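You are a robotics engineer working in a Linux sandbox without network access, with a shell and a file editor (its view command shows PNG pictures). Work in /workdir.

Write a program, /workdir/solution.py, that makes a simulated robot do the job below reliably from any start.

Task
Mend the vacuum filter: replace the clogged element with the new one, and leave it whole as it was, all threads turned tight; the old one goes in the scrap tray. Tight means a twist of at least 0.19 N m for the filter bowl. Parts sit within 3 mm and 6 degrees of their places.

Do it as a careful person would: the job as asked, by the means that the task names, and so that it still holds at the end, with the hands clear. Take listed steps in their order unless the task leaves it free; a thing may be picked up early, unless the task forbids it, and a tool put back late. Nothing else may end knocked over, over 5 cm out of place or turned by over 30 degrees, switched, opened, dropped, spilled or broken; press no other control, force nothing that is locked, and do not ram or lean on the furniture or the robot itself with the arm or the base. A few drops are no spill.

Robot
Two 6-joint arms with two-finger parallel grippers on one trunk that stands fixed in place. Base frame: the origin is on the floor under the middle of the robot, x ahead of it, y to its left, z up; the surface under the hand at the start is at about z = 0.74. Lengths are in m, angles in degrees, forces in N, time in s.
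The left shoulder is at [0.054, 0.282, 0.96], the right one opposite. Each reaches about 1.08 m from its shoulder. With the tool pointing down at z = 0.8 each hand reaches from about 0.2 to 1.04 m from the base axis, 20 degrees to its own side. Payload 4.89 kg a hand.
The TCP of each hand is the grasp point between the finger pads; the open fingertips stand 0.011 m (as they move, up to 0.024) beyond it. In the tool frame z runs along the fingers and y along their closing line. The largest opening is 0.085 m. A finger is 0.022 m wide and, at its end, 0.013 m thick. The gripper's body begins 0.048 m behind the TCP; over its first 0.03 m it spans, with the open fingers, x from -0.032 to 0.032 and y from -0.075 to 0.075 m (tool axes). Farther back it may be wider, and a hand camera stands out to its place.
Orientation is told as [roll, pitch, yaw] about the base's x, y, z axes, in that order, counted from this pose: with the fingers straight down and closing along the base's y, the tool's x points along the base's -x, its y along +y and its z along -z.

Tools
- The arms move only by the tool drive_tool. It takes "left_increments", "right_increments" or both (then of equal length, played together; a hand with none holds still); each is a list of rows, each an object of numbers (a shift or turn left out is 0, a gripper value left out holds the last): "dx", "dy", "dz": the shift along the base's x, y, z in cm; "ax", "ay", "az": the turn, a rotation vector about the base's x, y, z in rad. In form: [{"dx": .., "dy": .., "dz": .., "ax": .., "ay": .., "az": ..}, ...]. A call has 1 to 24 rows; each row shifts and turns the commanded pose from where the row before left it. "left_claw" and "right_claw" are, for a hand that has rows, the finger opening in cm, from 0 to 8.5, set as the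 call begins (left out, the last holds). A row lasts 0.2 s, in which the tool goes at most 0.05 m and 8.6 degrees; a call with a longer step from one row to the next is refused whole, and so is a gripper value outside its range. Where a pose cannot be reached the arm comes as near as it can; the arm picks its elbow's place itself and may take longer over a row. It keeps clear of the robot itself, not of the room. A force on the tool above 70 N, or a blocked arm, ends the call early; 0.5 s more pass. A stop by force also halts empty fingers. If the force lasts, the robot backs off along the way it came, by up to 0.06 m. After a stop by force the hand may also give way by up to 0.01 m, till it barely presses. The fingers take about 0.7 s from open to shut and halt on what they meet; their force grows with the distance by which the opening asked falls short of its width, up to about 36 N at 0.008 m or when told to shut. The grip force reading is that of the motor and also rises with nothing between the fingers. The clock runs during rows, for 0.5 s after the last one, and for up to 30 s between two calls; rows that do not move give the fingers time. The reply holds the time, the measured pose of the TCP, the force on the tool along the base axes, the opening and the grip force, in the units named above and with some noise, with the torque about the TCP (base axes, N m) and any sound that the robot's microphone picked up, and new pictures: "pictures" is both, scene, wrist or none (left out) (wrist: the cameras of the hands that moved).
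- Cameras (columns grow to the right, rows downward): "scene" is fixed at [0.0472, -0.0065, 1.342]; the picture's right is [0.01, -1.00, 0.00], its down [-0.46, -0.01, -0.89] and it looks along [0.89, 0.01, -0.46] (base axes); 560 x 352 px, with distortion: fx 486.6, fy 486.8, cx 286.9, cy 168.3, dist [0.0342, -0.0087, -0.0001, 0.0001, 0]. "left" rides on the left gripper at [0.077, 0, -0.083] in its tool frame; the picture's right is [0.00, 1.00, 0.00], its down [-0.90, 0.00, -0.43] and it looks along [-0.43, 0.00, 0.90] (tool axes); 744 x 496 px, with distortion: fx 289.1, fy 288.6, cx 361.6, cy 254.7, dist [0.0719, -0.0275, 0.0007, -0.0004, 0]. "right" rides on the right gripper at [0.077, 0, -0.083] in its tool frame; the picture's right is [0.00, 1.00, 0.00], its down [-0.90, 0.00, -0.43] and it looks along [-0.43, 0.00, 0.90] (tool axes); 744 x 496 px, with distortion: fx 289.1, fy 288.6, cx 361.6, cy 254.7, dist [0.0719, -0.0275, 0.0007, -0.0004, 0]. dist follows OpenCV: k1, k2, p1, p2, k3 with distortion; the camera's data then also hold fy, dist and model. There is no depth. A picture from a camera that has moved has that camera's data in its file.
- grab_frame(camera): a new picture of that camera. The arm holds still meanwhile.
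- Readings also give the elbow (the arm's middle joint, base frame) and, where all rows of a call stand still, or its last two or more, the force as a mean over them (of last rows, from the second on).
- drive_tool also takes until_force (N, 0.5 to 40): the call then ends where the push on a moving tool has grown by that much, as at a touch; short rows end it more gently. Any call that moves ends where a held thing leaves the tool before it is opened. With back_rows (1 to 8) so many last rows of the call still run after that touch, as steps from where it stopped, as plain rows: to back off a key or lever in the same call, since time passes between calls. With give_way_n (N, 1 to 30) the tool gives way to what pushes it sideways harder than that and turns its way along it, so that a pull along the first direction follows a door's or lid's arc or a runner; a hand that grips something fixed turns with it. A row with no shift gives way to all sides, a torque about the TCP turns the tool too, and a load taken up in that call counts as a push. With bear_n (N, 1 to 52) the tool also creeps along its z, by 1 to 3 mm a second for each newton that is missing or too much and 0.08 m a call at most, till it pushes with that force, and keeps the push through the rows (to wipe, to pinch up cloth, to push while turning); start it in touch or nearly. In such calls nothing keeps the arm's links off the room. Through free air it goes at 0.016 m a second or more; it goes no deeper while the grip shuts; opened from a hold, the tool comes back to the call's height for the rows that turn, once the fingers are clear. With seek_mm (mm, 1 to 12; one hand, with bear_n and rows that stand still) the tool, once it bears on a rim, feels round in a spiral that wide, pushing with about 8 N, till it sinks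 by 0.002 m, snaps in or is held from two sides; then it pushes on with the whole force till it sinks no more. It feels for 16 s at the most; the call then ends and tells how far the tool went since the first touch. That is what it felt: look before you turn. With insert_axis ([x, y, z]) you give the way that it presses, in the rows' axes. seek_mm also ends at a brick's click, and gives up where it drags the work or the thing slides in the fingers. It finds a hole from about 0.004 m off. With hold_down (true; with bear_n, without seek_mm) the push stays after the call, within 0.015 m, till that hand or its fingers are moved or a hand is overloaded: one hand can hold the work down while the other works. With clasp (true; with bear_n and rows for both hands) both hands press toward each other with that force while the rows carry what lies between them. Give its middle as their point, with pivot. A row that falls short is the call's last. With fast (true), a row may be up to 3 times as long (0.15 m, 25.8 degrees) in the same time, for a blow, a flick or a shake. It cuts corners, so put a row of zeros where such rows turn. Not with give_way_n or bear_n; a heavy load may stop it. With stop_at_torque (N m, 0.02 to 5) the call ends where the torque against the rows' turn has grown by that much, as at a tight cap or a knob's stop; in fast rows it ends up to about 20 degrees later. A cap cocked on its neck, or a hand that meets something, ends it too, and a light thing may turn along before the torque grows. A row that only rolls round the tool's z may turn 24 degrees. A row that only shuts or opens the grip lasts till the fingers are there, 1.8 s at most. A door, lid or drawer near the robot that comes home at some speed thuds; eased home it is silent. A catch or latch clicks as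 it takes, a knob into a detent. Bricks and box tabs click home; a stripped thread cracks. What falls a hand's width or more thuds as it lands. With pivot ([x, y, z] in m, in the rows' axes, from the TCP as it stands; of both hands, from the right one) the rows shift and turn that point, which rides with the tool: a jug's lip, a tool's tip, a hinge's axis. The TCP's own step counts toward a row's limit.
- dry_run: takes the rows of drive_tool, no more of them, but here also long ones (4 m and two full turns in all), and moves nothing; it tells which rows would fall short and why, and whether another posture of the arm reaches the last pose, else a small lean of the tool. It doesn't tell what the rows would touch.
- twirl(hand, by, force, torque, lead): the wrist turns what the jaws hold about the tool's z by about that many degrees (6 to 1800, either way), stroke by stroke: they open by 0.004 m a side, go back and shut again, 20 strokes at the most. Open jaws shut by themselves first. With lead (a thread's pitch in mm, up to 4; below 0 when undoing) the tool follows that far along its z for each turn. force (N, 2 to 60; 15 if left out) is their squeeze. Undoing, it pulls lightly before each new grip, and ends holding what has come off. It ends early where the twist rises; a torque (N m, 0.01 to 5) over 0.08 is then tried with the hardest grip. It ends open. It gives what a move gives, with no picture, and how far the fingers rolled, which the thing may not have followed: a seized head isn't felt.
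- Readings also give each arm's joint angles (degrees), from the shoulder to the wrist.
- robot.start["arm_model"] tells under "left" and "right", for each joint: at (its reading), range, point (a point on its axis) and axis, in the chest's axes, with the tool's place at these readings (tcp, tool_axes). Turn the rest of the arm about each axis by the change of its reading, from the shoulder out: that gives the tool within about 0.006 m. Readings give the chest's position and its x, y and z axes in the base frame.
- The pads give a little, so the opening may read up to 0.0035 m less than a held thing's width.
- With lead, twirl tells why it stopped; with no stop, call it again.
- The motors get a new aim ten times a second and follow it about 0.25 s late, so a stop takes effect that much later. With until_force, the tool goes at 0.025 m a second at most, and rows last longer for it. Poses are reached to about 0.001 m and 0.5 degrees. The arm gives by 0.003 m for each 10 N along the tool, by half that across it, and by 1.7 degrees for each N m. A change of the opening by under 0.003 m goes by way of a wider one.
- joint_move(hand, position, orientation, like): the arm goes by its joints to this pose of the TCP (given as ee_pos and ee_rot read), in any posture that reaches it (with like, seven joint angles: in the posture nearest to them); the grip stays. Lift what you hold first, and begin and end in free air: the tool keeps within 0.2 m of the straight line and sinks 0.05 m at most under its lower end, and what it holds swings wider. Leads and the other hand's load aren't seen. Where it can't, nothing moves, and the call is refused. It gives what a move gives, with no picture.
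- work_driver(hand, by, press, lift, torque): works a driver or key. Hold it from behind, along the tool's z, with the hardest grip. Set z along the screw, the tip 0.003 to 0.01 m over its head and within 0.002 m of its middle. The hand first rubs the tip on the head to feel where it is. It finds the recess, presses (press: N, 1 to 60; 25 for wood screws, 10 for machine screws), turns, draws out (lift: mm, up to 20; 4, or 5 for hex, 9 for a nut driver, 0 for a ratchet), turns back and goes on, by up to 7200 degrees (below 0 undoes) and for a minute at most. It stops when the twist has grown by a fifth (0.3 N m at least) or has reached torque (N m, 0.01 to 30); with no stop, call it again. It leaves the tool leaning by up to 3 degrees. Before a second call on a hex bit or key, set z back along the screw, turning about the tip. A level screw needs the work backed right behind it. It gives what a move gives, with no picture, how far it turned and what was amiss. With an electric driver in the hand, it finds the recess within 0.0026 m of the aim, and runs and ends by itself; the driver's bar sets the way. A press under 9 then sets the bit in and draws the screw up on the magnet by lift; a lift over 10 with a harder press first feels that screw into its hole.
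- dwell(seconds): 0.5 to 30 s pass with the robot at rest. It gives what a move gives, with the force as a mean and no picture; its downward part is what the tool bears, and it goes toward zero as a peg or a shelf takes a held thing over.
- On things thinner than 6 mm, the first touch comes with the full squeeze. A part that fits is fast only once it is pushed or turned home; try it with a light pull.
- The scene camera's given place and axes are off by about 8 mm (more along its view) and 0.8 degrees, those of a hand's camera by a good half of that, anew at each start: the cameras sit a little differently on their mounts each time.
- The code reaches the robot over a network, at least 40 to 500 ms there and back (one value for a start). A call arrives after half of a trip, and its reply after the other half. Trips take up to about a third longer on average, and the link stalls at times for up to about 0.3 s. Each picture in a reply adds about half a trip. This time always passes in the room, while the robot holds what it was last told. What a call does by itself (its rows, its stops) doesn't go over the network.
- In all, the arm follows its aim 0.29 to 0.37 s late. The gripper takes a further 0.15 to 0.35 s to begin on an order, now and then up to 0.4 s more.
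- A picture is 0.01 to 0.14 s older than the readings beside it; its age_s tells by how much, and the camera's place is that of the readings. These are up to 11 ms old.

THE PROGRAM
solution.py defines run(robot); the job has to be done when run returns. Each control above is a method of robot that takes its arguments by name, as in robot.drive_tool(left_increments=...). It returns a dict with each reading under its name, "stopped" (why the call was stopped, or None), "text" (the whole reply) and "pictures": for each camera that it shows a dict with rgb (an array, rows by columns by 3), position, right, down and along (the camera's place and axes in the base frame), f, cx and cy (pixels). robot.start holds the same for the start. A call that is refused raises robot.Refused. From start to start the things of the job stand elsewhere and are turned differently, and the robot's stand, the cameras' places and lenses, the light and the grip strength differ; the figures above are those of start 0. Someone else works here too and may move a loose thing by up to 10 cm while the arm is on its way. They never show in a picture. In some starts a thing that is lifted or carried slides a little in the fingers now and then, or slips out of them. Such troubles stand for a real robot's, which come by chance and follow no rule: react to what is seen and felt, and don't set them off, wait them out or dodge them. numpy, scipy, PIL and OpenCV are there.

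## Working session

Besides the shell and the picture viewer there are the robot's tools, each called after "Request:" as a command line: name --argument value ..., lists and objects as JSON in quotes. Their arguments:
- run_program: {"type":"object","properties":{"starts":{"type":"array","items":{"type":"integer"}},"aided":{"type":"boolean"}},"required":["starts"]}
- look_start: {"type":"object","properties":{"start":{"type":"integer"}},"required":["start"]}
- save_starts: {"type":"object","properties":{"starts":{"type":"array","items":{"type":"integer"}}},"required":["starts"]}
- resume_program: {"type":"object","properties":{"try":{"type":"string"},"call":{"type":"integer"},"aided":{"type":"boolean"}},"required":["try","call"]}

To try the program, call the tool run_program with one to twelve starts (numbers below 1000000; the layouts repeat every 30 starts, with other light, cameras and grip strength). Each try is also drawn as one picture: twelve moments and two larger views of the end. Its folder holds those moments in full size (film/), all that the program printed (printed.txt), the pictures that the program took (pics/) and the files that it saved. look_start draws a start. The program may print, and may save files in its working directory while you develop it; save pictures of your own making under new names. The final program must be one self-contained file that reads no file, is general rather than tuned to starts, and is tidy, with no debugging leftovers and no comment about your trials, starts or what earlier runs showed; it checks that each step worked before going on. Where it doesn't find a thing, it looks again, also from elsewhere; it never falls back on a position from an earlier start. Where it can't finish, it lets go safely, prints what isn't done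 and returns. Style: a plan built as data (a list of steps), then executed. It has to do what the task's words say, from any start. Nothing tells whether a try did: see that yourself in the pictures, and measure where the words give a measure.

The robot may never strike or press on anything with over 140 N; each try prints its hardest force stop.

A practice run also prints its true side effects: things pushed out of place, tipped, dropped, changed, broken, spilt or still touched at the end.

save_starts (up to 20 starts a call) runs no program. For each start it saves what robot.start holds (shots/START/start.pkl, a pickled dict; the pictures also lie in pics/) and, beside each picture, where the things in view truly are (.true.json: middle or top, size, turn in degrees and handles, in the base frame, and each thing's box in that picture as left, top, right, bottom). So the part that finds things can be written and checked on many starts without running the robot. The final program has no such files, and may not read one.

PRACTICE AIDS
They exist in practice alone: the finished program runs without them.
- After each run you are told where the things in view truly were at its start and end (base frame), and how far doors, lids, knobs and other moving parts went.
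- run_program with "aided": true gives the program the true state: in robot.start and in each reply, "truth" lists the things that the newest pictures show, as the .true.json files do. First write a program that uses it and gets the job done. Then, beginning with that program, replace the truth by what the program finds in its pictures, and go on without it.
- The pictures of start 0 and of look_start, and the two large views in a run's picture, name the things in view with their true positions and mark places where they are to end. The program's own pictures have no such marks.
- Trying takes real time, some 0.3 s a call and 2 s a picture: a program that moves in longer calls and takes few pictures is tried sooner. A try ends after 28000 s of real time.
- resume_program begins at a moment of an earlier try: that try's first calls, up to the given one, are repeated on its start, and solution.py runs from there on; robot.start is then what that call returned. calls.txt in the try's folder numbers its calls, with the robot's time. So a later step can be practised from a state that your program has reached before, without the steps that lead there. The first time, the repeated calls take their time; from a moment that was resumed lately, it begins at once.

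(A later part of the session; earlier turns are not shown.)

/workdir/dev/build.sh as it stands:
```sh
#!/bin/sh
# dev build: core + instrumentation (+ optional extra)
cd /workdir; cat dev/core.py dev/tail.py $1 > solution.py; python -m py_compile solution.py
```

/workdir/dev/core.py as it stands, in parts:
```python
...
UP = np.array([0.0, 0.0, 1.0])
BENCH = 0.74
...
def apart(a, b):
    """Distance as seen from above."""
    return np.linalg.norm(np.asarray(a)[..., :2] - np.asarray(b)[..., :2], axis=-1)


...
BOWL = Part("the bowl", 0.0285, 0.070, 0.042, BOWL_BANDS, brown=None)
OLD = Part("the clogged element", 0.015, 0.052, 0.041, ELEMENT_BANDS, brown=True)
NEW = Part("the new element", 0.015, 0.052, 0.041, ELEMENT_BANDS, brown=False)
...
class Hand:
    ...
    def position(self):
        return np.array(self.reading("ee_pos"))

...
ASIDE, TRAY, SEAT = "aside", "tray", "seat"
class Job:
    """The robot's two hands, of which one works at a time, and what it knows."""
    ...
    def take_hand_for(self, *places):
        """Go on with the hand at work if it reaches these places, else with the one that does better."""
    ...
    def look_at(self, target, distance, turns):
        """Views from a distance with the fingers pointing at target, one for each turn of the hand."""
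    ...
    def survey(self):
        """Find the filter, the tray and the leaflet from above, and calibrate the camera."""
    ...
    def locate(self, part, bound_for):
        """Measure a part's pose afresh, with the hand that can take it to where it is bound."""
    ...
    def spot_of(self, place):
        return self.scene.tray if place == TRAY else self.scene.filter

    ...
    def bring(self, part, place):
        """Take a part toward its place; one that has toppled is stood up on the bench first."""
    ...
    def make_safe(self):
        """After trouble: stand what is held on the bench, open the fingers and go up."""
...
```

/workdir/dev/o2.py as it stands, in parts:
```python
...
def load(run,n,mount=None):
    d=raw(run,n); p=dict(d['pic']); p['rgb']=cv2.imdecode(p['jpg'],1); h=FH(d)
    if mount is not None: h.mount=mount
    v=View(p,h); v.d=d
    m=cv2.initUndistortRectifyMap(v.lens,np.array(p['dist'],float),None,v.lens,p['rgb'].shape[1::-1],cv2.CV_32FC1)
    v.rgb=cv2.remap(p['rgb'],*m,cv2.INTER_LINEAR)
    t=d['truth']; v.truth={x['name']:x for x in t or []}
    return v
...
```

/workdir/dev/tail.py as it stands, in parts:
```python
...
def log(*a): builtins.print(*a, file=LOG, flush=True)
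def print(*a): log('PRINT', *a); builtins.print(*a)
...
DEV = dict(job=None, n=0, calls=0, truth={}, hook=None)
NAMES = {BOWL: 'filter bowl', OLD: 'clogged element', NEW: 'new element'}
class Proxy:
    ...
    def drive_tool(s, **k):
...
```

```bash
cd /workdir; grep -n -B12 -A22 "slipped" runs/013_start0/log.txt | cut -c1-250 | head -50; echo ......; grep -n -B9 -A75 "slipped" runs/013_start7/log.txt | cut -c1-250 | grep -v "find_site\|VIEW"
```

```text
71-  52 r t=146.7 n=22  p=[0.7681, -0.0593, 0.8357] r=[0.0, -0.3, 45.0] F=[6.2, -0.4, 4.1] M=[0.26, 0.15, -0.02] gap=0.0532
72-  53 r t=147.9 n=1 {'until_force': 6} p=[0.7681, -0.0593, 0.8357] r=[0.3, -0.4, 44.9] F=[4.1, 0.4, -0.7] M=[0.01, 0.06, 0.05] gap=0.0532
73-      TEXT ['stopped in row 1 (right hand): TOUCH']
74-  54 r t=149.8 n=1 {'right_claw': 7.300000000000001} p=[0.7682, -0.0592, 0.8357] r=[0.2, -0.4, 45.0] F=[0.1, 0.8, 0.0] M=[0.0, 0.0, -0.01] gap=0.0734
75-  55 r t=155.1 n=22  p=[0.7642, -0.0601, 0.8342] r=[-0.1, 0.2, -134.7] F=[0.3, -0.8, -0.1] M=[-0.02, -0.02, 0.03] gap=0.0734
76-  56 r t=157.7 n=2 {'right_claw': 0.0} p=[0.7662, -0.061, 0.8358] r=[0.2, 0.2, -134.9] F=[2.6, -4.7, 1.8] M=[0.06, 0.08, 0.02] gap=0.0533
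77-  57 r t=163.0 n=22  p=[0.7663, -0.0606, 0.8353] r=[0.0, -0.1, 45.0] F=[4.2, 0.6, -0.1] M=[0.03, -0.13, -0.01] gap=0.0533
78-  58 r t=164.4 n=1 {'until_force': 6} p=[0.7679, -0.0607, 0.8476] r=[0.2, 0.1, 45.0] F=[0.5, 1.2, 0.1] M=[-0.03, 0.01, -0.01] gap=0.0533
79-   * hold 0.0s ([-0.0, -0.0, 0.007], [0.0, 0.0, -1.0])
80->> put aside
81-  59 r t=166.7 n=3  p=[0.7649, -0.0613, 0.9065] r=[0.2, 0.0, 45.0] F=[0.3, -0.3, -0.6] M=[0.01, -0.02, 0.04] gap=0.0001
82-      TEXT ['stopped in row 3 (right hand): the held thing left the tool; the commanded pose is now the measured one']
83:PRINT Trouble while trying to unscrew the bowl and stand it aside: the bowl slipped out of the fingers.
84->> make_safe
85-  60 r t=168.2 n=1 {'right_claw': 1.41} p=[0.7649, -0.0613, 0.9065] r=[0.2, 0.0, 45.0] F=[0.2, -0.1, -0.3] M=[-0.01, 0.0, 0.0] gap=0.0138
86-   * choose 0.7s (28, [0.765, -0.061, 1.04, -89.818, 0.0], 0.085, 'awk', 0.0)
87-  62 r t=172.0 n=8 {'right_claw': 8.5} p=[0.7617, -0.0604, 1.0383] r=[0.3, 0.1, 0.3] F=[0.8, 0.7, 1.1] M=[0.01, 0.02, 0.0] gap=0.0852
88-  63 VIEW v010
89-  64 r t=176.3 n=14 {'right_claw': 8.5} p=[0.768, -0.0598, 1.0384] r=[0.0, 0.2, -89.7] F=[0.4, 0.6, 0.1] M=[-0.01, -0.02, 0.02] gap=0.0852
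90-  65 VIEW v011
91-   * find_site 0.1s ('tray', [0.916, 0.116, -48.177], 0.95)
92-   * likely_poses 6.6s ('the bowl', 2983, [([0.767, -0.06, 0.817], 0, 0.64), ([0.77, -0.069, 0.81], 90, 0.4), ([0.876, -0.114, 0.768], 90, 0.38), ([0.887, 0.075, 0.772], 90, 0.36)])
93-   * choose 2.2s (28, [0.767, -0.06, 0.922, 0.182, 0.0], 0.085, 'awk', 0.0)
94-  67 r t=184.6 n=6 {'right_claw': 8.5} p=[0.7652, -0.0597, 0.9214] r=[0.0, 0.1, -89.6] F=[0.9, 0.3, 0.2] M=[0.0, 0.03, 0.0] gap=0.0852
95-  68 VIEW v012
96-  69 r t=188.7 n=14 {'right_claw': 8.5} p=[0.7692, -0.0594, 0.9208] r=[0.0, 0.0, 0.1] F=[0.4, 0.5, 0.8] M=[0.0, 0.0, -0.01] gap=0.0852
97-  70 VIEW v013
98-   * find_site 0.1s ('tray', [0.908, 0.111, -42.255], 0.63)
99-   * likely_poses 0.6s ('the bowl', 121, [([0.769, -0.062, 0.817], 0, 0.62), ([0.78, -0.043, 0.81], 90, 0.39), ([0.767, -0.072, 0.81], 90, 0.38), ([0.762, -0.078, 0.81], 90, 0.35)])
100-   * measure 2.0s ('the bowl', [0.7676, -0.0635, 0.817], [0.0, 0.0, 1.0], 'tilt', 0, 'fit', 0.53, 'brown', False, 'TRUE', ([0.767, -0.06, 0.826], 'tilt', 0, 'yaw', 52.0))
101->> unscrew
102-  71 r t=196.0 n=19 {'right_claw': 8.5} p=[0.7673, -0.0605, 0.8911] r=[-0.4, 0.1, -134.8] F=[-0.5, 0.2, 0.1] M=[0.0, -0.03, 0.02] gap=0.0852
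103-  72 r t=199.6 n=2 {'until_force': 5} p=[0.7673, -0.0575, 0.8249] r=[-0.4, 0.1, -134.8] F=[0.2, 0.3, 0.1] M=[-0.01, 0.02, -0.02] gap=0.0852
104-  73 r t=201.9 n=2 {'right_claw': 0.0} p=[0.7677, -0.0594, 0.8257] r=[0.1, 0.2, -134.9] F=[1.9, -1.3, 1.6] M=[0.04, 0.08, -0.02] gap=0.0563
105-  74 r t=207.2 n=22  p=[0.767, -0.0589, 0.8252] r=[-0.1, 0.3, 43.7] F=[0.5, -4.1, -1.4] M=[-0.03, -0.01, -0.79] gap=0.0556
......
151-  106 r t=248.0 n=2 {'until_force': 5} p=[0.4394, -0.2157, 0.7832] r=[0.0, 0.1, 15.0] F=[0.2, 0.0, 0.0] M=[-0.03, 0.01, 0.0] gap=0.0521
152-  107 r t=249.7 n=2 {'right_claw': 0.0} p=[0.4394, -0.2157, 0.7831] r=[0.0, 0.1, 15.0] F=[-0.2, -0.1, -0.9] M=[0.0, 0.02, 0.0] gap=0.0301
153-   * hold 0.0s ([0.0013, 0.0, 0.0171], [0.0, 0.0, -1.0])
154->> put seat
155-  108 r t=251.0 n=2  p=[0.4385, -0.2154, 0.8096] r=[0.0, 0.1, 15.0] F=[0.1, -0.4, -0.3] M=[-0.02, -0.02, 0.0] gap=0.0301
156-   * choose 0.4s (11, [0.436, 0.0, 0.825, -0.038, 0.1], 0.046, 'awk', np.float64(14.9))
157-  110 r t=256.0 n=18  p=[0.4352, 0.0013, 0.8714] r=[0.2, 0.0, -0.2] F=[-0.7, 0.7, 1.5] M=[0.04, 0.01, -0.01] gap=0.0
158-      TEXT ['stopped in row 18 (right hand): the held thing left the tool; the commanded pose is now the measured one']
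159:PRINT Trouble while trying to seat the new element: the new element slipped out of the fingers.
160->> make_safe
161-  111 r t=257.4 n=1 {'right_claw': 1.4000000000000001} p=[0.4361, 0.001, 0.8735] r=[0.2, -0.1, -0.2] F=[-0.6, 0.4, 4.7] M=[-0.02, 0.0, 0.03] gap=0.0139
162-   * choose 1.2s (28, [0.435, 0.001, 1.04, 44.962, 0.0], 0.085, 'awk', 0.0)
163-  113 r t=261.7 n=8 {'right_claw': 8.5} p=[0.4346, -0.0021, 1.0396] r=[-0.1, 0.0, -44.9] F=[0.0, 0.6, 0.8] M=[0.01, -0.01, -0.02] gap=0.0851
165-  115 r t=265.7 n=14 {'right_claw': 8.5} p=[0.4358, 0.0029, 1.0404] r=[0.1, 0.1, 45.2] F=[1.1, -0.4, 0.0] M=[-0.02, -0.02, -0.01] gap=0.0851
168-   * likely_poses 2.5s ('the new element', 3322, [([0.422, 0.248, 0.759], 90, 0.69), ([0.418, 0.231, 0.77], 0, 0.66), ([0.389, 0.312, 0.759], 90, 0.52), ([0.389, 0.311, 0.759], 90, 0.52)])
169-   * choose 1.4s (28, [0.422, 0.248, 0.855, -45.038, 0.0], 0.085, 'awk', 0.0)
170-  118 r t=272.3 n=13 {'right_claw': 8.5} p=[0.4217, 0.2501, 0.8604] r=[0.0, 0.1, 45.2] F=[0.5, -0.3, 0.2] M=[0.01, 0.04, 0.02] gap=0.0851
172-  120 r t=276.3 n=14 {'right_claw': 8.5} p=[0.4222, 0.2488, 0.8597] r=[0.0, 0.0, -45.0] F=[0.4, 0.2, 0.4] M=[-0.02, -0.01, 0.01] gap=0.0851
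175-   * likely_poses 0.3s ('the new element', 121, [([0.42, 0.264, 0.77], 0, 0.67), ([0.419, 0.253, 0.759], 90, 0.32), ([0.421, 0.264, 0.759], 90, 0.31), ([0.434, 0.258, 0.759], 90, 0.3)])
176-   * measure 0.8s ('the new element', [0.4206, 0.2654, 0.77], [0.0, 0.0, 1.0], 'tilt', 0, 'fit', 0.59, 'brown', True, 'TRUE', ([0.42, 0.126, 0.755], 'tilt', 90, 'yaw', 74.0))
177-   * choose 0.9s (28, [0.418, 0.231, 0.866, 44.962, 0.0], 0.085, 'awk', 0.0)
178-  123 r t=279.8 n=3 {'right_claw': 8.5} p=[0.4187, 0.2319, 0.8681] r=[0.1, 0.1, -45.0] F=[-1.0, 0.6, -0.2] M=[-0.03, 0.01, 0.01] gap=0.0851
180-  125 r t=283.9 n=14 {'right_claw': 8.5} p=[0.4175, 0.2334, 0.8649] r=[0.0, 0.0, 44.9] F=[0.3, -0.2, -0.2] M=[-0.04, 0.06, -0.01] gap=0.0851
183-   * likely_poses 0.4s ('the new element', 121, [([0.42, 0.263, 0.77], 0, 0.65), ([0.435, 0.261, 0.759], 90, 0.36), ([0.435, 0.261, 0.759], 90, 0.36), ([0.422, 0.254, 0.759], 90, 0.3)])
184-   * measure 0.9s ('the new element', [0.422, 0.2664, 0.7653], [0.0, -0.01, 1.0], 'tilt', 0, 'fit', 0.62, 'brown', True, 'TRUE', ([0.42, 0.126, 0.755], 'tilt', 90, 'yaw', 74.0))
185-   * choose 1.0s (28, [0.389, 0.312, 0.855, -45.038, 0.0], 0.085, 'awk', 0.0)
186-  128 r t=288.0 n=5 {'right_claw': 8.5} p=[0.3904, 0.3124, 0.861] r=[0.0, 0.1, 44.9] F=[-0.5, 0.5, 0.8] M=[-0.01, 0.03, 0.0] gap=0.0851
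188-  130 r t=292.0 n=14 {'right_claw': 8.5} p=[0.3889, 0.314, 0.8614] r=[-0.2, 0.0, -45.1] F=[0.2, -0.2, 0.8] M=[-0.03, -0.01, 0.01] gap=0.0851
191-   * likely_poses 0.3s ('the new element', 121, [([0.394, 0.301, 0.759], 90, 0.37), ([0.384, 0.301, 0.759], 90, 0.36), ([0.384, 0.301, 0.759], 90, 0.36), ([0.377, 0.301, 0.759], 90, 0.29)])
192-   * measure 1.0s ('the new element', [0.3942, 0.3012, 0.759], [1.0, -0.1, 0.0], 'tilt', 90, 'fit', 0.29, 'brown', True, 'TRUE', ([0.42, 0.126, 0.755], 'tilt', 90, 'yaw', 74.0))
193-   * choose 1.1s (28, [0.435, -0.3, 1.04, 44.962, 0.0], 0.085, 'awk', 0.0)
194-  133 r t=299.9 n=24 {'right_claw': 8.5} p=[0.434, -0.2979, 1.0396] r=[0.0, 0.0, -45.0] F=[-0.4, 0.5, -0.3] M=[-0.04, 0.0, 0.03] gap=0.0851
196-  135 r t=303.9 n=14 {'right_claw': 8.5} p=[0.4342, -0.2998, 1.0408] r=[0.0, -0.1, 45.0] F=[-0.4, 0.5, 0.0] M=[0.0, -0.01, 0.01] gap=0.0851
199-   * likely_poses 1.7s ('the new element', 2660, [([0.812, -0.49, 0.755], 90, 0.68), ([0.814, -0.49, 0.755], 90, 0.67), ([0.826, -0.495, 0.755], 90, 0.63), ([0.819, -0.491, 0.755], 90, 0.57)])
200-   * choose 1.2s (28, [0.812, -0.49, 0.851, -45.038, 0.0], 0.085, 'awk', 0.0)
201-  138 r t=311.1 n=18 {'right_claw': 8.5} p=[0.8112, -0.4903, 0.8644] r=[0.0, -0.1, 45.0] F=[-0.1, -0.5, -0.2] M=[-0.01, 0.03, -0.01] gap=0.0851
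203-  140 r t=315.2 n=14 {'right_claw': 8.5} p=[0.812, -0.4877, 0.8563] r=[0.1, 0.0, -45.0] F=[-0.2, 0.5, 0.9] M=[-0.01, -0.01, -0.03] gap=0.0851
206-   * likely_poses 0.4s ('the new element', 121, [([0.816, -0.491, 0.755], 90, 0.53), ([0.835, -0.502, 0.755], 90, 0.49), ([0.824, -0.505, 0.755], 90, 0.49), ([0.822, -0.508, 0.755], 90, 0.47)])
207-   * measure 1.2s ('the new element', [0.8155, -0.4889, 0.755], [0.36, 0.93, 0.0], 'tilt', 90, 'fit', 0.47, 'brown', False, 'TRUE', ([0.42, 0.126, 0.755], 'tilt', 90, 'yaw', 74.0))
208->> pick the new element
209-   * choose 1.0s (24, [0.819, -0.48, 0.77, -110.869, -24.0], 0.052, 'awk', np.float64(0.89))
210-  143 r t=318.4 n=1  p=[0.8104, -0.4888, 0.8596] r=[0.0, 0.0, -44.9] F=[-0.3, 0.6, 0.6] M=[0.03, 0.01, 0.0] gap=0.0851
211-  144 r t=321.8 n=11 {'right_claw': 5.2} p=[0.8184, -0.4798, 0.8608] r=[-0.1, -24.4, -110.9] F=[0.1, 0.7, 0.3] M=[0.0, 0.03, 0.02] gap=0.0526
213-PRINT Trouble while trying to seat the new element: the new element is no longer where it was.
214->> make_safe
215-  146 r t=323.7 n=1 {'right_claw': 6.660000000000001} p=[0.8182, -0.4797, 0.861] r=[-0.1, -24.3, -110.8] F=[0.4, 0.1, -0.3] M=[0.03, 0.02, -0.01] gap=0.0673
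216-   * choose 0.8s (28, [0.815, -0.489, 0.851, 44.962, 0.0], 0.085, 'awk', 0.0)
217-  148 r t=327.7 n=11 {'right_claw': 8.5} p=[0.8165, -0.488, 0.8599] r=[0.2, -0.1, -45.1] F=[0.9, -0.1, 0.6] M=[0.01, 0.0, 0.02] gap=0.085
219-  150 r t=331.7 n=14 {'right_claw': 8.5} p=[0.816, -0.489, 0.8599] r=[0.0, 0.1, 44.9] F=[-0.3, -0.6, -0.9] M=[0.0, -0.01, -0.02] gap=0.085
222-   * likely_poses 0.3s ('the new element', 121, [([0.815, -0.491, 0.755], 90, 0.57), ([0.822, -0.509, 0.755], 90, 0.52), ([0.822, -0.508, 0.755], 90, 0.52), ([0.836, -0.501, 0.755], 90, 0.51)])
223-   * measure 0.9s ('the new element', [0.8158, -0.4904, 0.755], [0.33, 0.94, 0.0], 'tilt', 90, 'fit', 0.48, 'brown', False, 'TRUE', ([0.42, 0.126, 0.755], 'tilt', 90, 'yaw', 74.0))
224->> pick the new element
225-   * choose 0.9s (24, [0.819, -0.482, 0.77, -109.363, -24.0], 0.052, 'awk', np.float64(0.89))
226-  153 r t=339.6 n=22 {'right_claw': 5.2} p=[0.8203, -0.4804, 0.8604] r=[0.2, -23.9, -109.7] F=[0.5, 0.1, -0.1] M=[0.01, 0.02, 0.02] gap=0.0522
228-PRINT Trouble while trying to seat the new element: the new element is no longer where it was.
229->> make_safe
230-  155 r t=341.4 n=1 {'right_claw': 6.620000000000001} p=[0.8203, -0.4804, 0.8605] r=[0.2, -24.1, -109.6] F=[0.2, -0.2, 0.6] M=[0.01, -0.01, -0.03] gap=0.0663
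231-   * choose 0.7s (28, [0.816, -0.49, 0.851, 44.962, 0.0], 0.085, 'awk', 0.0)
232-  157 r t=345.4 n=11 {'right_claw': 8.5} p=[0.8182, -0.4894, 0.8596] r=[-0.2, 0.0, -45.4] F=[-0.2, 1.2, -0.3] M=[0.04, -0.02, -0.01] gap=0.0851
234-  159 r t=349.7 n=14 {'right_claw': 8.5} p=[0.8161, -0.4902, 0.861] r=[-0.1, 0.0, 45.0] F=[0.6, 0.4, 0.6] M=[-0.01, 0.0, -0.02] gap=0.0851
```

```bash
cd /workdir; sed -n '/STEP screw the bowl/,$p' runs/013_start10/log.txt | cut -c1-220 | grep -v "find_site\|VIEW\|likely" | tail -42; grep -h "measure" runs/013_start{0,10,15}/log.txt | cut -c17-200
```

```text
  155 r t=351.0 n=22 {'bear_n': 5, 'stop_at_torque': 0.15} p=[0.4362, -0.0498, 0.8269] r=[0.0, 0.2, -89.7] F=[-3.6, 1.6, 4.7] M=[0.08, -0.16, -0.01] gap=0.0537
  156 r t=352.8 n=1 {'right_claw': 7.300000000000001} p=[0.4361, -0.0498, 0.8269] r=[0.0, 0.2, -89.7] F=[-0.2, -0.4, 0.0] M=[0.01, 0.03, 0.0] gap=0.0731
  157 r t=358.0 n=22  p=[0.4373, -0.0509, 0.8277] r=[0.0, 0.0, 89.9] F=[0.9, 0.3, 0.2] M=[-0.01, 0.01, -0.02] gap=0.0731
  158 r t=360.1 n=2 {'right_claw': 0.0} p=[0.4347, -0.0512, 0.8279] r=[0.0, 0.1, 89.8] F=[-1.9, 1.9, 0.7] M=[0.0, 0.01, 0.01] gap=0.053
  159 r t=365.3 n=22 {'bear_n': 5, 'stop_at_torque': 0.15} p=[0.4352, -0.0501, 0.828] r=[0.0, 0.2, -90.0] F=[-3.1, 1.6, 2.2] M=[0.14, -0.23, 0.04] gap=0.053
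  160 r t=366.6 n=1 {'right_claw': 7.300000000000001} p=[0.4355, -0.0509, 0.8247] r=[-0.2, 0.1, -90.0] F=[-0.1, 0.1, 0.3] M=[0.03, -0.01, -0.02] gap=0.0731
  161 r t=371.9 n=22  p=[0.4372, -0.0505, 0.8262] r=[0.2, -0.1, 89.8] F=[-0.3, 0.1, 0.0] M=[-0.03, -0.02, 0.0] gap=0.0731
  162 r t=374.1 n=2 {'right_claw': 0.0} p=[0.4354, -0.0505, 0.8285] r=[0.3, -0.1, 89.8] F=[-4.3, 0.1, 0.9] M=[0.04, 0.36, -0.03] gap=0.0532
  163 r t=379.3 n=22 {'bear_n': 5, 'stop_at_torque': 0.15} p=[0.4339, -0.0498, 0.8246] r=[0.0, 0.2, -90.1] F=[-4.8, 0.4, 3.7] M=[0.03, -0.08, 0.06] gap=0.0527
  164 r t=381.2 n=1 {'right_claw': 7.300000000000001} p=[0.4338, -0.0498, 0.8246] r=[0.0, 0.2, -90.1] F=[-0.7, 0.8, -0.5] M=[0.01, -0.02, 0.0] gap=0.0732
  165 r t=386.4 n=22  p=[0.4375, -0.0496, 0.8247] r=[0.1, 0.2, 90.1] F=[-0.5, -0.1, -0.6] M=[0.03, 0.0, 0.0] gap=0.0732
  166 r t=388.6 n=2 {'right_claw': 0.0} p=[0.4355, -0.0486, 0.8246] r=[0.1, 0.2, 90.0] F=[-1.8, 2.2, 0.1] M=[0.08, 0.19, -0.01] gap=0.0528
  167 r t=393.6 n=22 {'bear_n': 5, 'stop_at_torque': 0.15} p=[0.4352, -0.0512, 0.8232] r=[0.0, 0.0, -74.8] F=[0.4, -0.8, -0.5] M=[0.02, -0.01, -0.17] gap=0.0528
      TEXT ['stopped in row 22 (right hand): the torque grew by the amount asked; the commanded pose is now the measured one']
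  168 r t=394.5 n=1  p=[0.4352, -0.0512, 0.8232] r=[0.0, 0.0, -75.5] F=[0.7, -0.4, 0.1] M=[0.01, -0.03, 0.21] gap=0.0528
  169 r t=395.5 n=1  p=[0.4352, -0.0512, 0.8232] r=[0.0, 0.0, -76.6] F=[-2.1, 2.2, -0.3] M=[0.0, -0.03, 0.21] gap=0.0528
  170 r t=396.6 n=1  p=[0.4352, -0.0513, 0.8232] r=[0.0, 0.2, -77.8] F=[-1.8, 2.4, 0.2] M=[-0.01, 0.01, 0.24] gap=0.0528
  171 r t=397.6 n=1  p=[0.4352, -0.0513, 0.8232] r=[0.0, 0.2, -78.9] F=[0.6, 0.0, -0.3] M=[0.01, -0.03, 0.24] gap=0.0528
  172 r t=398.6 n=1  p=[0.4352, -0.0513, 0.8231] r=[0.1, 0.2, -80.0] F=[0.4, -0.8, 0.2] M=[0.04, 0.0, 0.27] gap=0.0528
  173 r t=399.5 n=1  p=[0.4352, -0.0513, 0.8231] r=[0.1, 0.2, -81.1] F=[0.0, -0.1, -0.2] M=[-0.01, 0.03, 0.24] gap=0.0528
  174 r t=400.5 n=1  p=[0.4352, -0.0513, 0.8231] r=[0.0, 0.1, -82.7] F=[-0.1, 0.3, 0.4] M=[0.03, 0.01, 0.28] gap=0.0528
  175 r t=401.5 n=1  p=[0.4352, -0.0513, 0.8231] r=[0.0, 0.1, -83.5] F=[-2.4, -2.0, 0.4] M=[0.0, -0.04, 0.31] gap=0.0528
  176 r t=402.4 n=1  p=[0.4352, -0.0512, 0.8231] r=[0.0, 0.1, -84.8] F=[-2.7, -2.7, 0.5] M=[0.03, -0.04, 0.34] gap=0.0528
  177 r t=403.4 n=1  p=[0.4351, -0.0513, 0.8231] r=[0.2, 0.1, -86.0] F=[-0.1, -0.2, -0.2] M=[-0.02, 0.0, 0.32] gap=0.0528
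  178 r t=404.3 n=1  p=[0.4351, -0.0512, 0.8231] r=[0.0, 0.1, -86.9] F=[-2.5, -3.2, 0.2] M=[-0.01, -0.03, 0.34] gap=0.0528
  179 r t=405.3 n=1  p=[0.4351, -0.0512, 0.8231] r=[0.1, 0.1, -88.3] F=[-3.4, -2.1, -0.1] M=[-0.02, -0.01, 0.33] gap=0.0528
  180 r t=406.2 n=1  p=[0.4351, -0.0512, 0.8231] r=[0.1, 0.0, -89.4] F=[-2.2, -3.2, 0.2] M=[0.0, -0.04, 0.35] gap=0.0528
  181 r t=407.2 n=1  p=[0.4351, -0.0512, 0.8231] r=[0.1, -0.2, -90.8] F=[-3.4, -2.9, 1.7] M=[0.01, -0.02, 0.35] gap=0.0528
  182 r t=408.1 n=1  p=[0.4351, -0.0512, 0.8231] r=[0.2, -0.2, -91.8] F=[-2.4, -2.1, 1.0] M=[-0.02, -0.06, 0.36] gap=0.0528
  183 r t=409.1 n=1  p=[0.4351, -0.0511, 0.8231] r=[-0.1, 0.1, -93.1] F=[-2.2, 1.2, 0.2] M=[-0.02, -0.02, 0.3] gap=0.0528
  184 r t=410.0 n=1  p=[0.4351, -0.0515, 0.8232] r=[-0.2, 0.0, -94.4] F=[-2.7, -2.0, 0.6] M=[-0.02, -0.01, 0.4] gap=0.0528
  185 r t=411.0 n=1  p=[0.4349, -0.0525, 0.8242] r=[-0.1, 0.1, -95.0] F=[-2.2, -2.7, 0.6] M=[-0.02, -0.01, 0.6] gap=0.0524
  186 r t=412.9 n=1 {'right_claw': 7.300000000000001} p=[0.4349, -0.0525, 0.8242] r=[-0.1, 0.1, -95.0] F=[0.0, -0.8, -0.5] M=[0.0, 0.0, 0.01] gap=0.0727
  187 r t=414.4 n=3  p=[0.4353, -0.0489, 0.9076] r=[-0.1, 0.1, -96.2] F=[-0.1, -0.7, 1.0] M=[-0.01, -0.01, 0.01] gap=0.0727
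   * choose 0.9s (28, [0.435, -0.051, 0.922, 44.875, 0.0], 0.085, 'awk', 0.0)
  189 r t=417.9 n=9 {'right_claw': 8.5} p=[0.4357, -0.0504, 0.9233] r=[0.0, 0.1, -45.0] F=[0.2, 0.2, -0.6] M=[0.02, 0.01, -0.02] gap=0.0848
  191 r t=421.9 n=14 {'right_claw': 8.5} p=[0.435, -0.0489, 0.9202] r=[0.1, 0.0, 45.2] F=[0.4, -0.2, -0.8] M=[-0.03, 0.01, 0.0] gap=0.0848
   * measure 2.6s ('the bowl', [0.4356, -0.0508, 0.817], [0.0, 0.0, 1.0], 'tilt', 0, 'fit', 0.59, 'brown', False, 'TRUE', ([0.435, -0.05, 0.817], 'tilt', 0, 'yaw', 5.0))
==== STEP take the hands away
  193 r t=428.8 n=17 {'right_claw': 8.5} p=[0.4192, -0.4475, 1.0991] r=[0.1, 0.1, 0.2] F=[-0.5, -0.4, 0.7] M=[0.0, 0.01, 0.02] gap=0.0848
PRINT Done: the new element is in, the old one in the tray, the bowl tight at 0.60 N m.
cpu 50.673462604
s ('the bowl', [0.7668, -0.0605, 0.817], [0.0, 0.0, 1.0], 'tilt', 0, 'fit', 0.56, 'brown', False, 'TRUE', ([0.767, -0.06, 0.817], 'tilt', 0, 'yaw', -135.0))
pped in row 3 (right hand): the held thing left the tool; the commanded pose is now the measured one']
s ('the bowl', [0.7676, -0.0635, 0.817], [0.0, 0.0, 1.0], 'tilt', 0, 'fit', 0.53, 'brown', False, 'TRUE', ([0.767, -0.06, 0.826], 'tilt', 0, 'yaw', 52.0))
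s ('the bowl', [0.6788, -0.18, 0.775], [0.0, 0.0, 1.0], 'tilt', 0, 'fit', 0.73, 'brown', False, 'TRUE', ([0.679, -0.18, 0.775], 'tilt', 0, 'yaw', 146.0))
s ('the clogged element', [0.7681, -0.0588, 0.808], [0.0, 0.0, 1.0], 'tilt', 0, 'fit', 0.77, 'brown', True, 'TRUE', ([0.768, -0.061, 0.808], 'tilt', 0, 'yaw', -135.0))
s ('the clogged element', [0.9037, 0.1311, 0.77], [0.0, 0.0, 1.0], 'tilt', 0, 'fit', 0.82, 'brown', True, 'TRUE', ([0.904, 0.131, 0.77], 'tilt', 0, 'yaw', -133.0))
s ('the new element', [0.8778, -0.0864, 0.766], [0.0, 0.0, 1.0], 'tilt', 0, 'fit', 0.92, 'brown', False, 'TRUE', ([0.878, -0.087, 0.766], 'tilt', 0, 'yaw', 84.0))
s ('the new element', [0.7662, -0.0609, 0.808], [-0.0, 0.0, 1.0], 'tilt', 0, 'fit', 0.65, 'brown', False, 'TRUE', ([0.767, -0.06, 0.808], 'tilt', 0, 'yaw', 85.0))
s ('the bowl', [0.6793, -0.1803, 0.775], [0.0, 0.0, 1.0], 'tilt', 0, 'fit', 0.7, 'brown', False, 'TRUE', ([0.679, -0.18, 0.775], 'tilt', 0, 'yaw', 146.0))
s ('the bowl', [0.7664, -0.0596, 0.826], [-0.0, -0.0, 1.0], 'tilt', 0, 'fit', 0.56, 'brown', False, 'TRUE', ([0.767, -0.06, 0.826], 'tilt', 0, 'yaw', 146.0))
s ('the bowl', [0.7673, -0.0593, 0.826], [-0.0, -0.0, 1.0], 'tilt', 0, 'fit', 0.58, 'brown', False, 'TRUE', ([0.767, -0.06, 0.826], 'tilt', 0, 'yaw', 146.0))
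pped in row 22 (right hand): the torque grew by the amount asked; the commanded pose is now the measured one']
s ('the bowl', [0.7674, -0.0607, 0.817], [0.0, 0.0, 1.0], 'tilt', 0, 'fit', 0.56, 'brown', False, 'TRUE', ([0.767, -0.06, 0.817], 'tilt', 0, 'yaw', 144.0))
s ('the bowl', [0.435, -0.05, 0.817], [0.0, 0.0, 1.0], 'tilt', 0, 'fit', 0.57, 'brown', False, 'TRUE', ([0.435, -0.05, 0.817], 'tilt', 0, 'yaw', -90.0))
s ('the bowl', [0.56, -0.0608, 0.775], [0.0, 0.0, 1.0], 'tilt', 0, 'fit', 0.79, 'brown', False, 'TRUE', ([0.56, -0.06, 0.775], 'tilt', 0, 'yaw', 1.0))
s ('the clogged element', [0.4337, -0.0506, 0.808], [0.0, 0.0, 1.0], 'tilt', 0, 'fit', 0.78, 'brown', True, 'TRUE', ([0.435, -0.05, 0.808], 'tilt', 0, 'yaw', -90.0))
s ('the clogged element', [0.4151, 0.1863, 0.77], [0.0, 0.0, 1.0], 'tilt', 0, 'fit', 0.83, 'brown', True, 'TRUE', ([0.416, 0.187, 0.77], 'tilt', 0, 'yaw', -81.0))
s ('the new element', [0.4749, -0.1995, 0.766], [0.0, 0.0, 1.0], 'tilt', 0, 'fit', 0.88, 'brown', False, 'TRUE', ([0.475, -0.199, 0.766], 'tilt', 0, 'yaw', -93.0))
s ('the new element', [0.4349, -0.0499, 0.808], [0.0, -0.0, 1.0], 'tilt', 0, 'fit', 0.66, 'brown', False, 'TRUE', ([0.435, -0.05, 0.808], 'tilt', 0, 'yaw', -103.0))
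s ('the bowl', [0.5596, -0.0613, 0.775], [0.0, 0.0, 1.0], 'tilt', 0, 'fit', 0.71, 'brown', False, 'TRUE', ([0.56, -0.06, 0.775], 'tilt', 0, 'yaw', 1.0))
s ('the bowl', [0.4352, -0.0512, 0.826], [-0.0, -0.0, 1.0], 'tilt', 0, 'fit', 0.66, 'brown', False, 'TRUE', ([0.435, -0.05, 0.826], 'tilt', 0, 'yaw', 5.0))
s ('the bowl', [0.4353, -0.0509, 0.826], [-0.0, -0.0, 1.0], 'tilt', 0, 'fit', 0.66, 'brown', False, 'TRUE', ([0.435, -0.05, 0.826], 'tilt', 0, 'yaw', 5.0))
pped in row 22 (right hand): the torque grew by the amount asked; the commanded pose is now the measured one']
s ('the bowl', [0.4356, -0.0508, 0.817], [0.0, 0.0, 1.0], 'tilt', 0, 'fit', 0.59, 'brown', False, 'TRUE', ([0.435, -0.05, 0.817], 'tilt', 0, 'yaw', 5.0))
s ('the bowl', [0.4349, -0.0491, 0.817], [0.0, 0.0, 1.0], 'tilt', 0, 'fit', 0.55, 'brown', False, 'TRUE', ([0.435, -0.05, 0.817], 'tilt', 0, 'yaw', -90.0))
s ('the bowl', [0.4422, -0.1996, 0.775], [0.0, 0.0, 1.0], 'tilt', 0, 'fit', 0.78, 'brown', False, 'TRUE', ([0.442, -0.2, 0.775], 'tilt', 0, 'yaw', -7.0))
s ('the clogged element', [0.4344, -0.0491, 0.808], [0.0, 0.0, 1.0], 'tilt', 0, 'fit', 0.78, 'brown', True, 'TRUE', ([0.435, -0.05, 0.808], 'tilt', 0, 'yaw', -90.0))
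s ('the clogged element', [0.4163, 0.1912, 0.77], [0.0, 0.0, 1.0], 'tilt', 0, 'fit', 0.74, 'brown', True, 'TRUE', ([0.417, 0.191, 0.77], 'tilt', 0, 'yaw', -90.0))
s ('the new element', [0.523, -0.1607, 0.766], [0.0, 0.0, 1.0], 'tilt', 0, 'fit', 0.9, 'brown', False, 'TRUE', ([0.524, -0.162, 0.766], 'tilt', 0, 'yaw', -156.0))
s ('the new element', [0.4364, -0.0491, 0.808], [0.0, 0.0, 1.0], 'tilt', 0, 'fit', 0.72, 'brown', False, 'TRUE', ([0.435, -0.05, 0.808], 'tilt', 0, 'yaw', -157.0))
s ('the bowl', [0.4416, -0.1998, 0.775], [0.0, 0.0, 1.0], 'tilt', 0, 'fit', 0.76, 'brown', False, 'TRUE', ([0.442, -0.2, 0.775], 'tilt', 0, 'yaw', -7.0))
s ('the bowl', [0.435, -0.0493, 0.826], [0.0, 0.0, 1.0], 'tilt', 0, 'fit', 0.62, 'brown', False, 'TRUE', ([0.435, -0.05, 0.826], 'tilt', 0, 'yaw', -11.0))
s ('the bowl', [0.4346, -0.0494, 0.826], [0.0, 0.0, 1.0], 'tilt', 0, 'fit', 0.62, 'brown', False, 'TRUE', ([0.435, -0.05, 0.826], 'tilt', 0, 'yaw', -11.0))
pped in row 22 (right hand): the torque grew by the amount asked; the commanded pose is now the measured one']
s ('the bowl', [0.436, -0.05, 0.817], [0.0, 0.0, 1.0], 'tilt', 0, 'fit', 0.53, 'brown', False, 'TRUE', ([0.435, -0.05, 0.817], 'tilt', 0, 'yaw', -7.0))
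```

```bash
cd /workdir; cat > dev/drop.py <<'EOF'

# ---- dev: emulate a slip at a random point of a carry
import json
def inject(choose_part):
    """choose_part(name, nth carry) -> bool"""
    rng = np.random.default_rng(); seen = {}
    def hook(r, k):
        job = DEV['job']; h = job.hand; key = f'{h.side}_increments'
        if not h.load or 'until_force' in k or len(k[key]) < 8 or f'{h.side}_claw' in k: return None
        part = h.load.part; seen[part] = seen.get(part, 0) + 1
        if not choose_part(part, seen[part]): return None
        rows = k[key]; moving = [i for i, w in enumerate(rows) if abs(w['dx']) + abs(w['dy']) > 0.3]
        if len(moving) < 3: return None
        cut = int(rng.choice(moving)); cut = max(1, cut)
        r.drive_tool(**{key: rows[:cut]})
        r.drive_tool(**{key: (rows[cut:] + [{}] * 3)[:3], f'{h.side}_claw': 100 * (2 * part.radius + 0.004)})
        out = r.drive_tool(**{key: [{}], f'{h.side}_claw': 0})
        out['stopped'] = 'stopped in row 1: the held thing left the tool; the commanded pose is now the measured one'
        log('INJECTED SLIP', part.name, 'row', cut, 'of', len(rows), out[f'{h.side}_ee_pos'])
        return out
    DEV['hook'] = hook
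EOF
cat > dev/collect.py <<'EOF'

def run(robot):
    robot = Proxy(robot); job = Job(robot); inject(lambda part, n: True); items = []
    def true(part):
        t = DEV['truth'].get(NAMES[part]); return t and np.array(t['centre'])
    def observe(part):
        job.make_safe(); DEV['truth'].pop(NAMES[part], None)
        a = DEV['n']; job.look_at(np.array([*job.hand.position[:2], BENCH]), 0.3, (-45, 45))
        c = true(part); item = dict(part=part.name, wide=[a + 1, a + 2], close=None, truth=DEV['truth'].get(NAMES[part]))
        if c is not None and c[2] > 0.745:
            job.scene.poses[part] = np.r_[c + [0, 0, 0.005], UP]
            try:
                job.take_hand_for(c); a = DEV['n']; job.look_at(c + np.r_[np.random.normal(0, 0.003, 2), 0], 0.07 + part.height / 2, (-45, 45)); item['close'] = [a + 1, a + 2]
                item['truth'] = DEV['truth'].get(NAMES[part])
            except Trouble as e: log('no close', e)
        items.append(item); json.dump(items, open('items.json', 'w')); print(part.name, item['truth'] and (item['truth']['centre'], item['truth']['tilt']))
        return c
    try:
        job.survey(); job.locate(BOWL, job.scene.filter)
        try: job.bring(BOWL, ASIDE)
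        except Trouble as e: log(e)
        c = observe(BOWL)
        for part, place in ((OLD, TRAY), (NEW, SEAT)):
            if part is OLD and c is not None and apart(c, job.scene.filter) < 0.06: continue
            try:
                job.locate(part, job.spot_of(place)); job.bring(part, place)
            except Trouble as e: log(e)
            observe(part)
    except Exception: log(traceback.format_exc()); print('exception')
EOF
sh dev/build.sh "dev/drop.py dev/collect.py"
```

```text
(no output)
```

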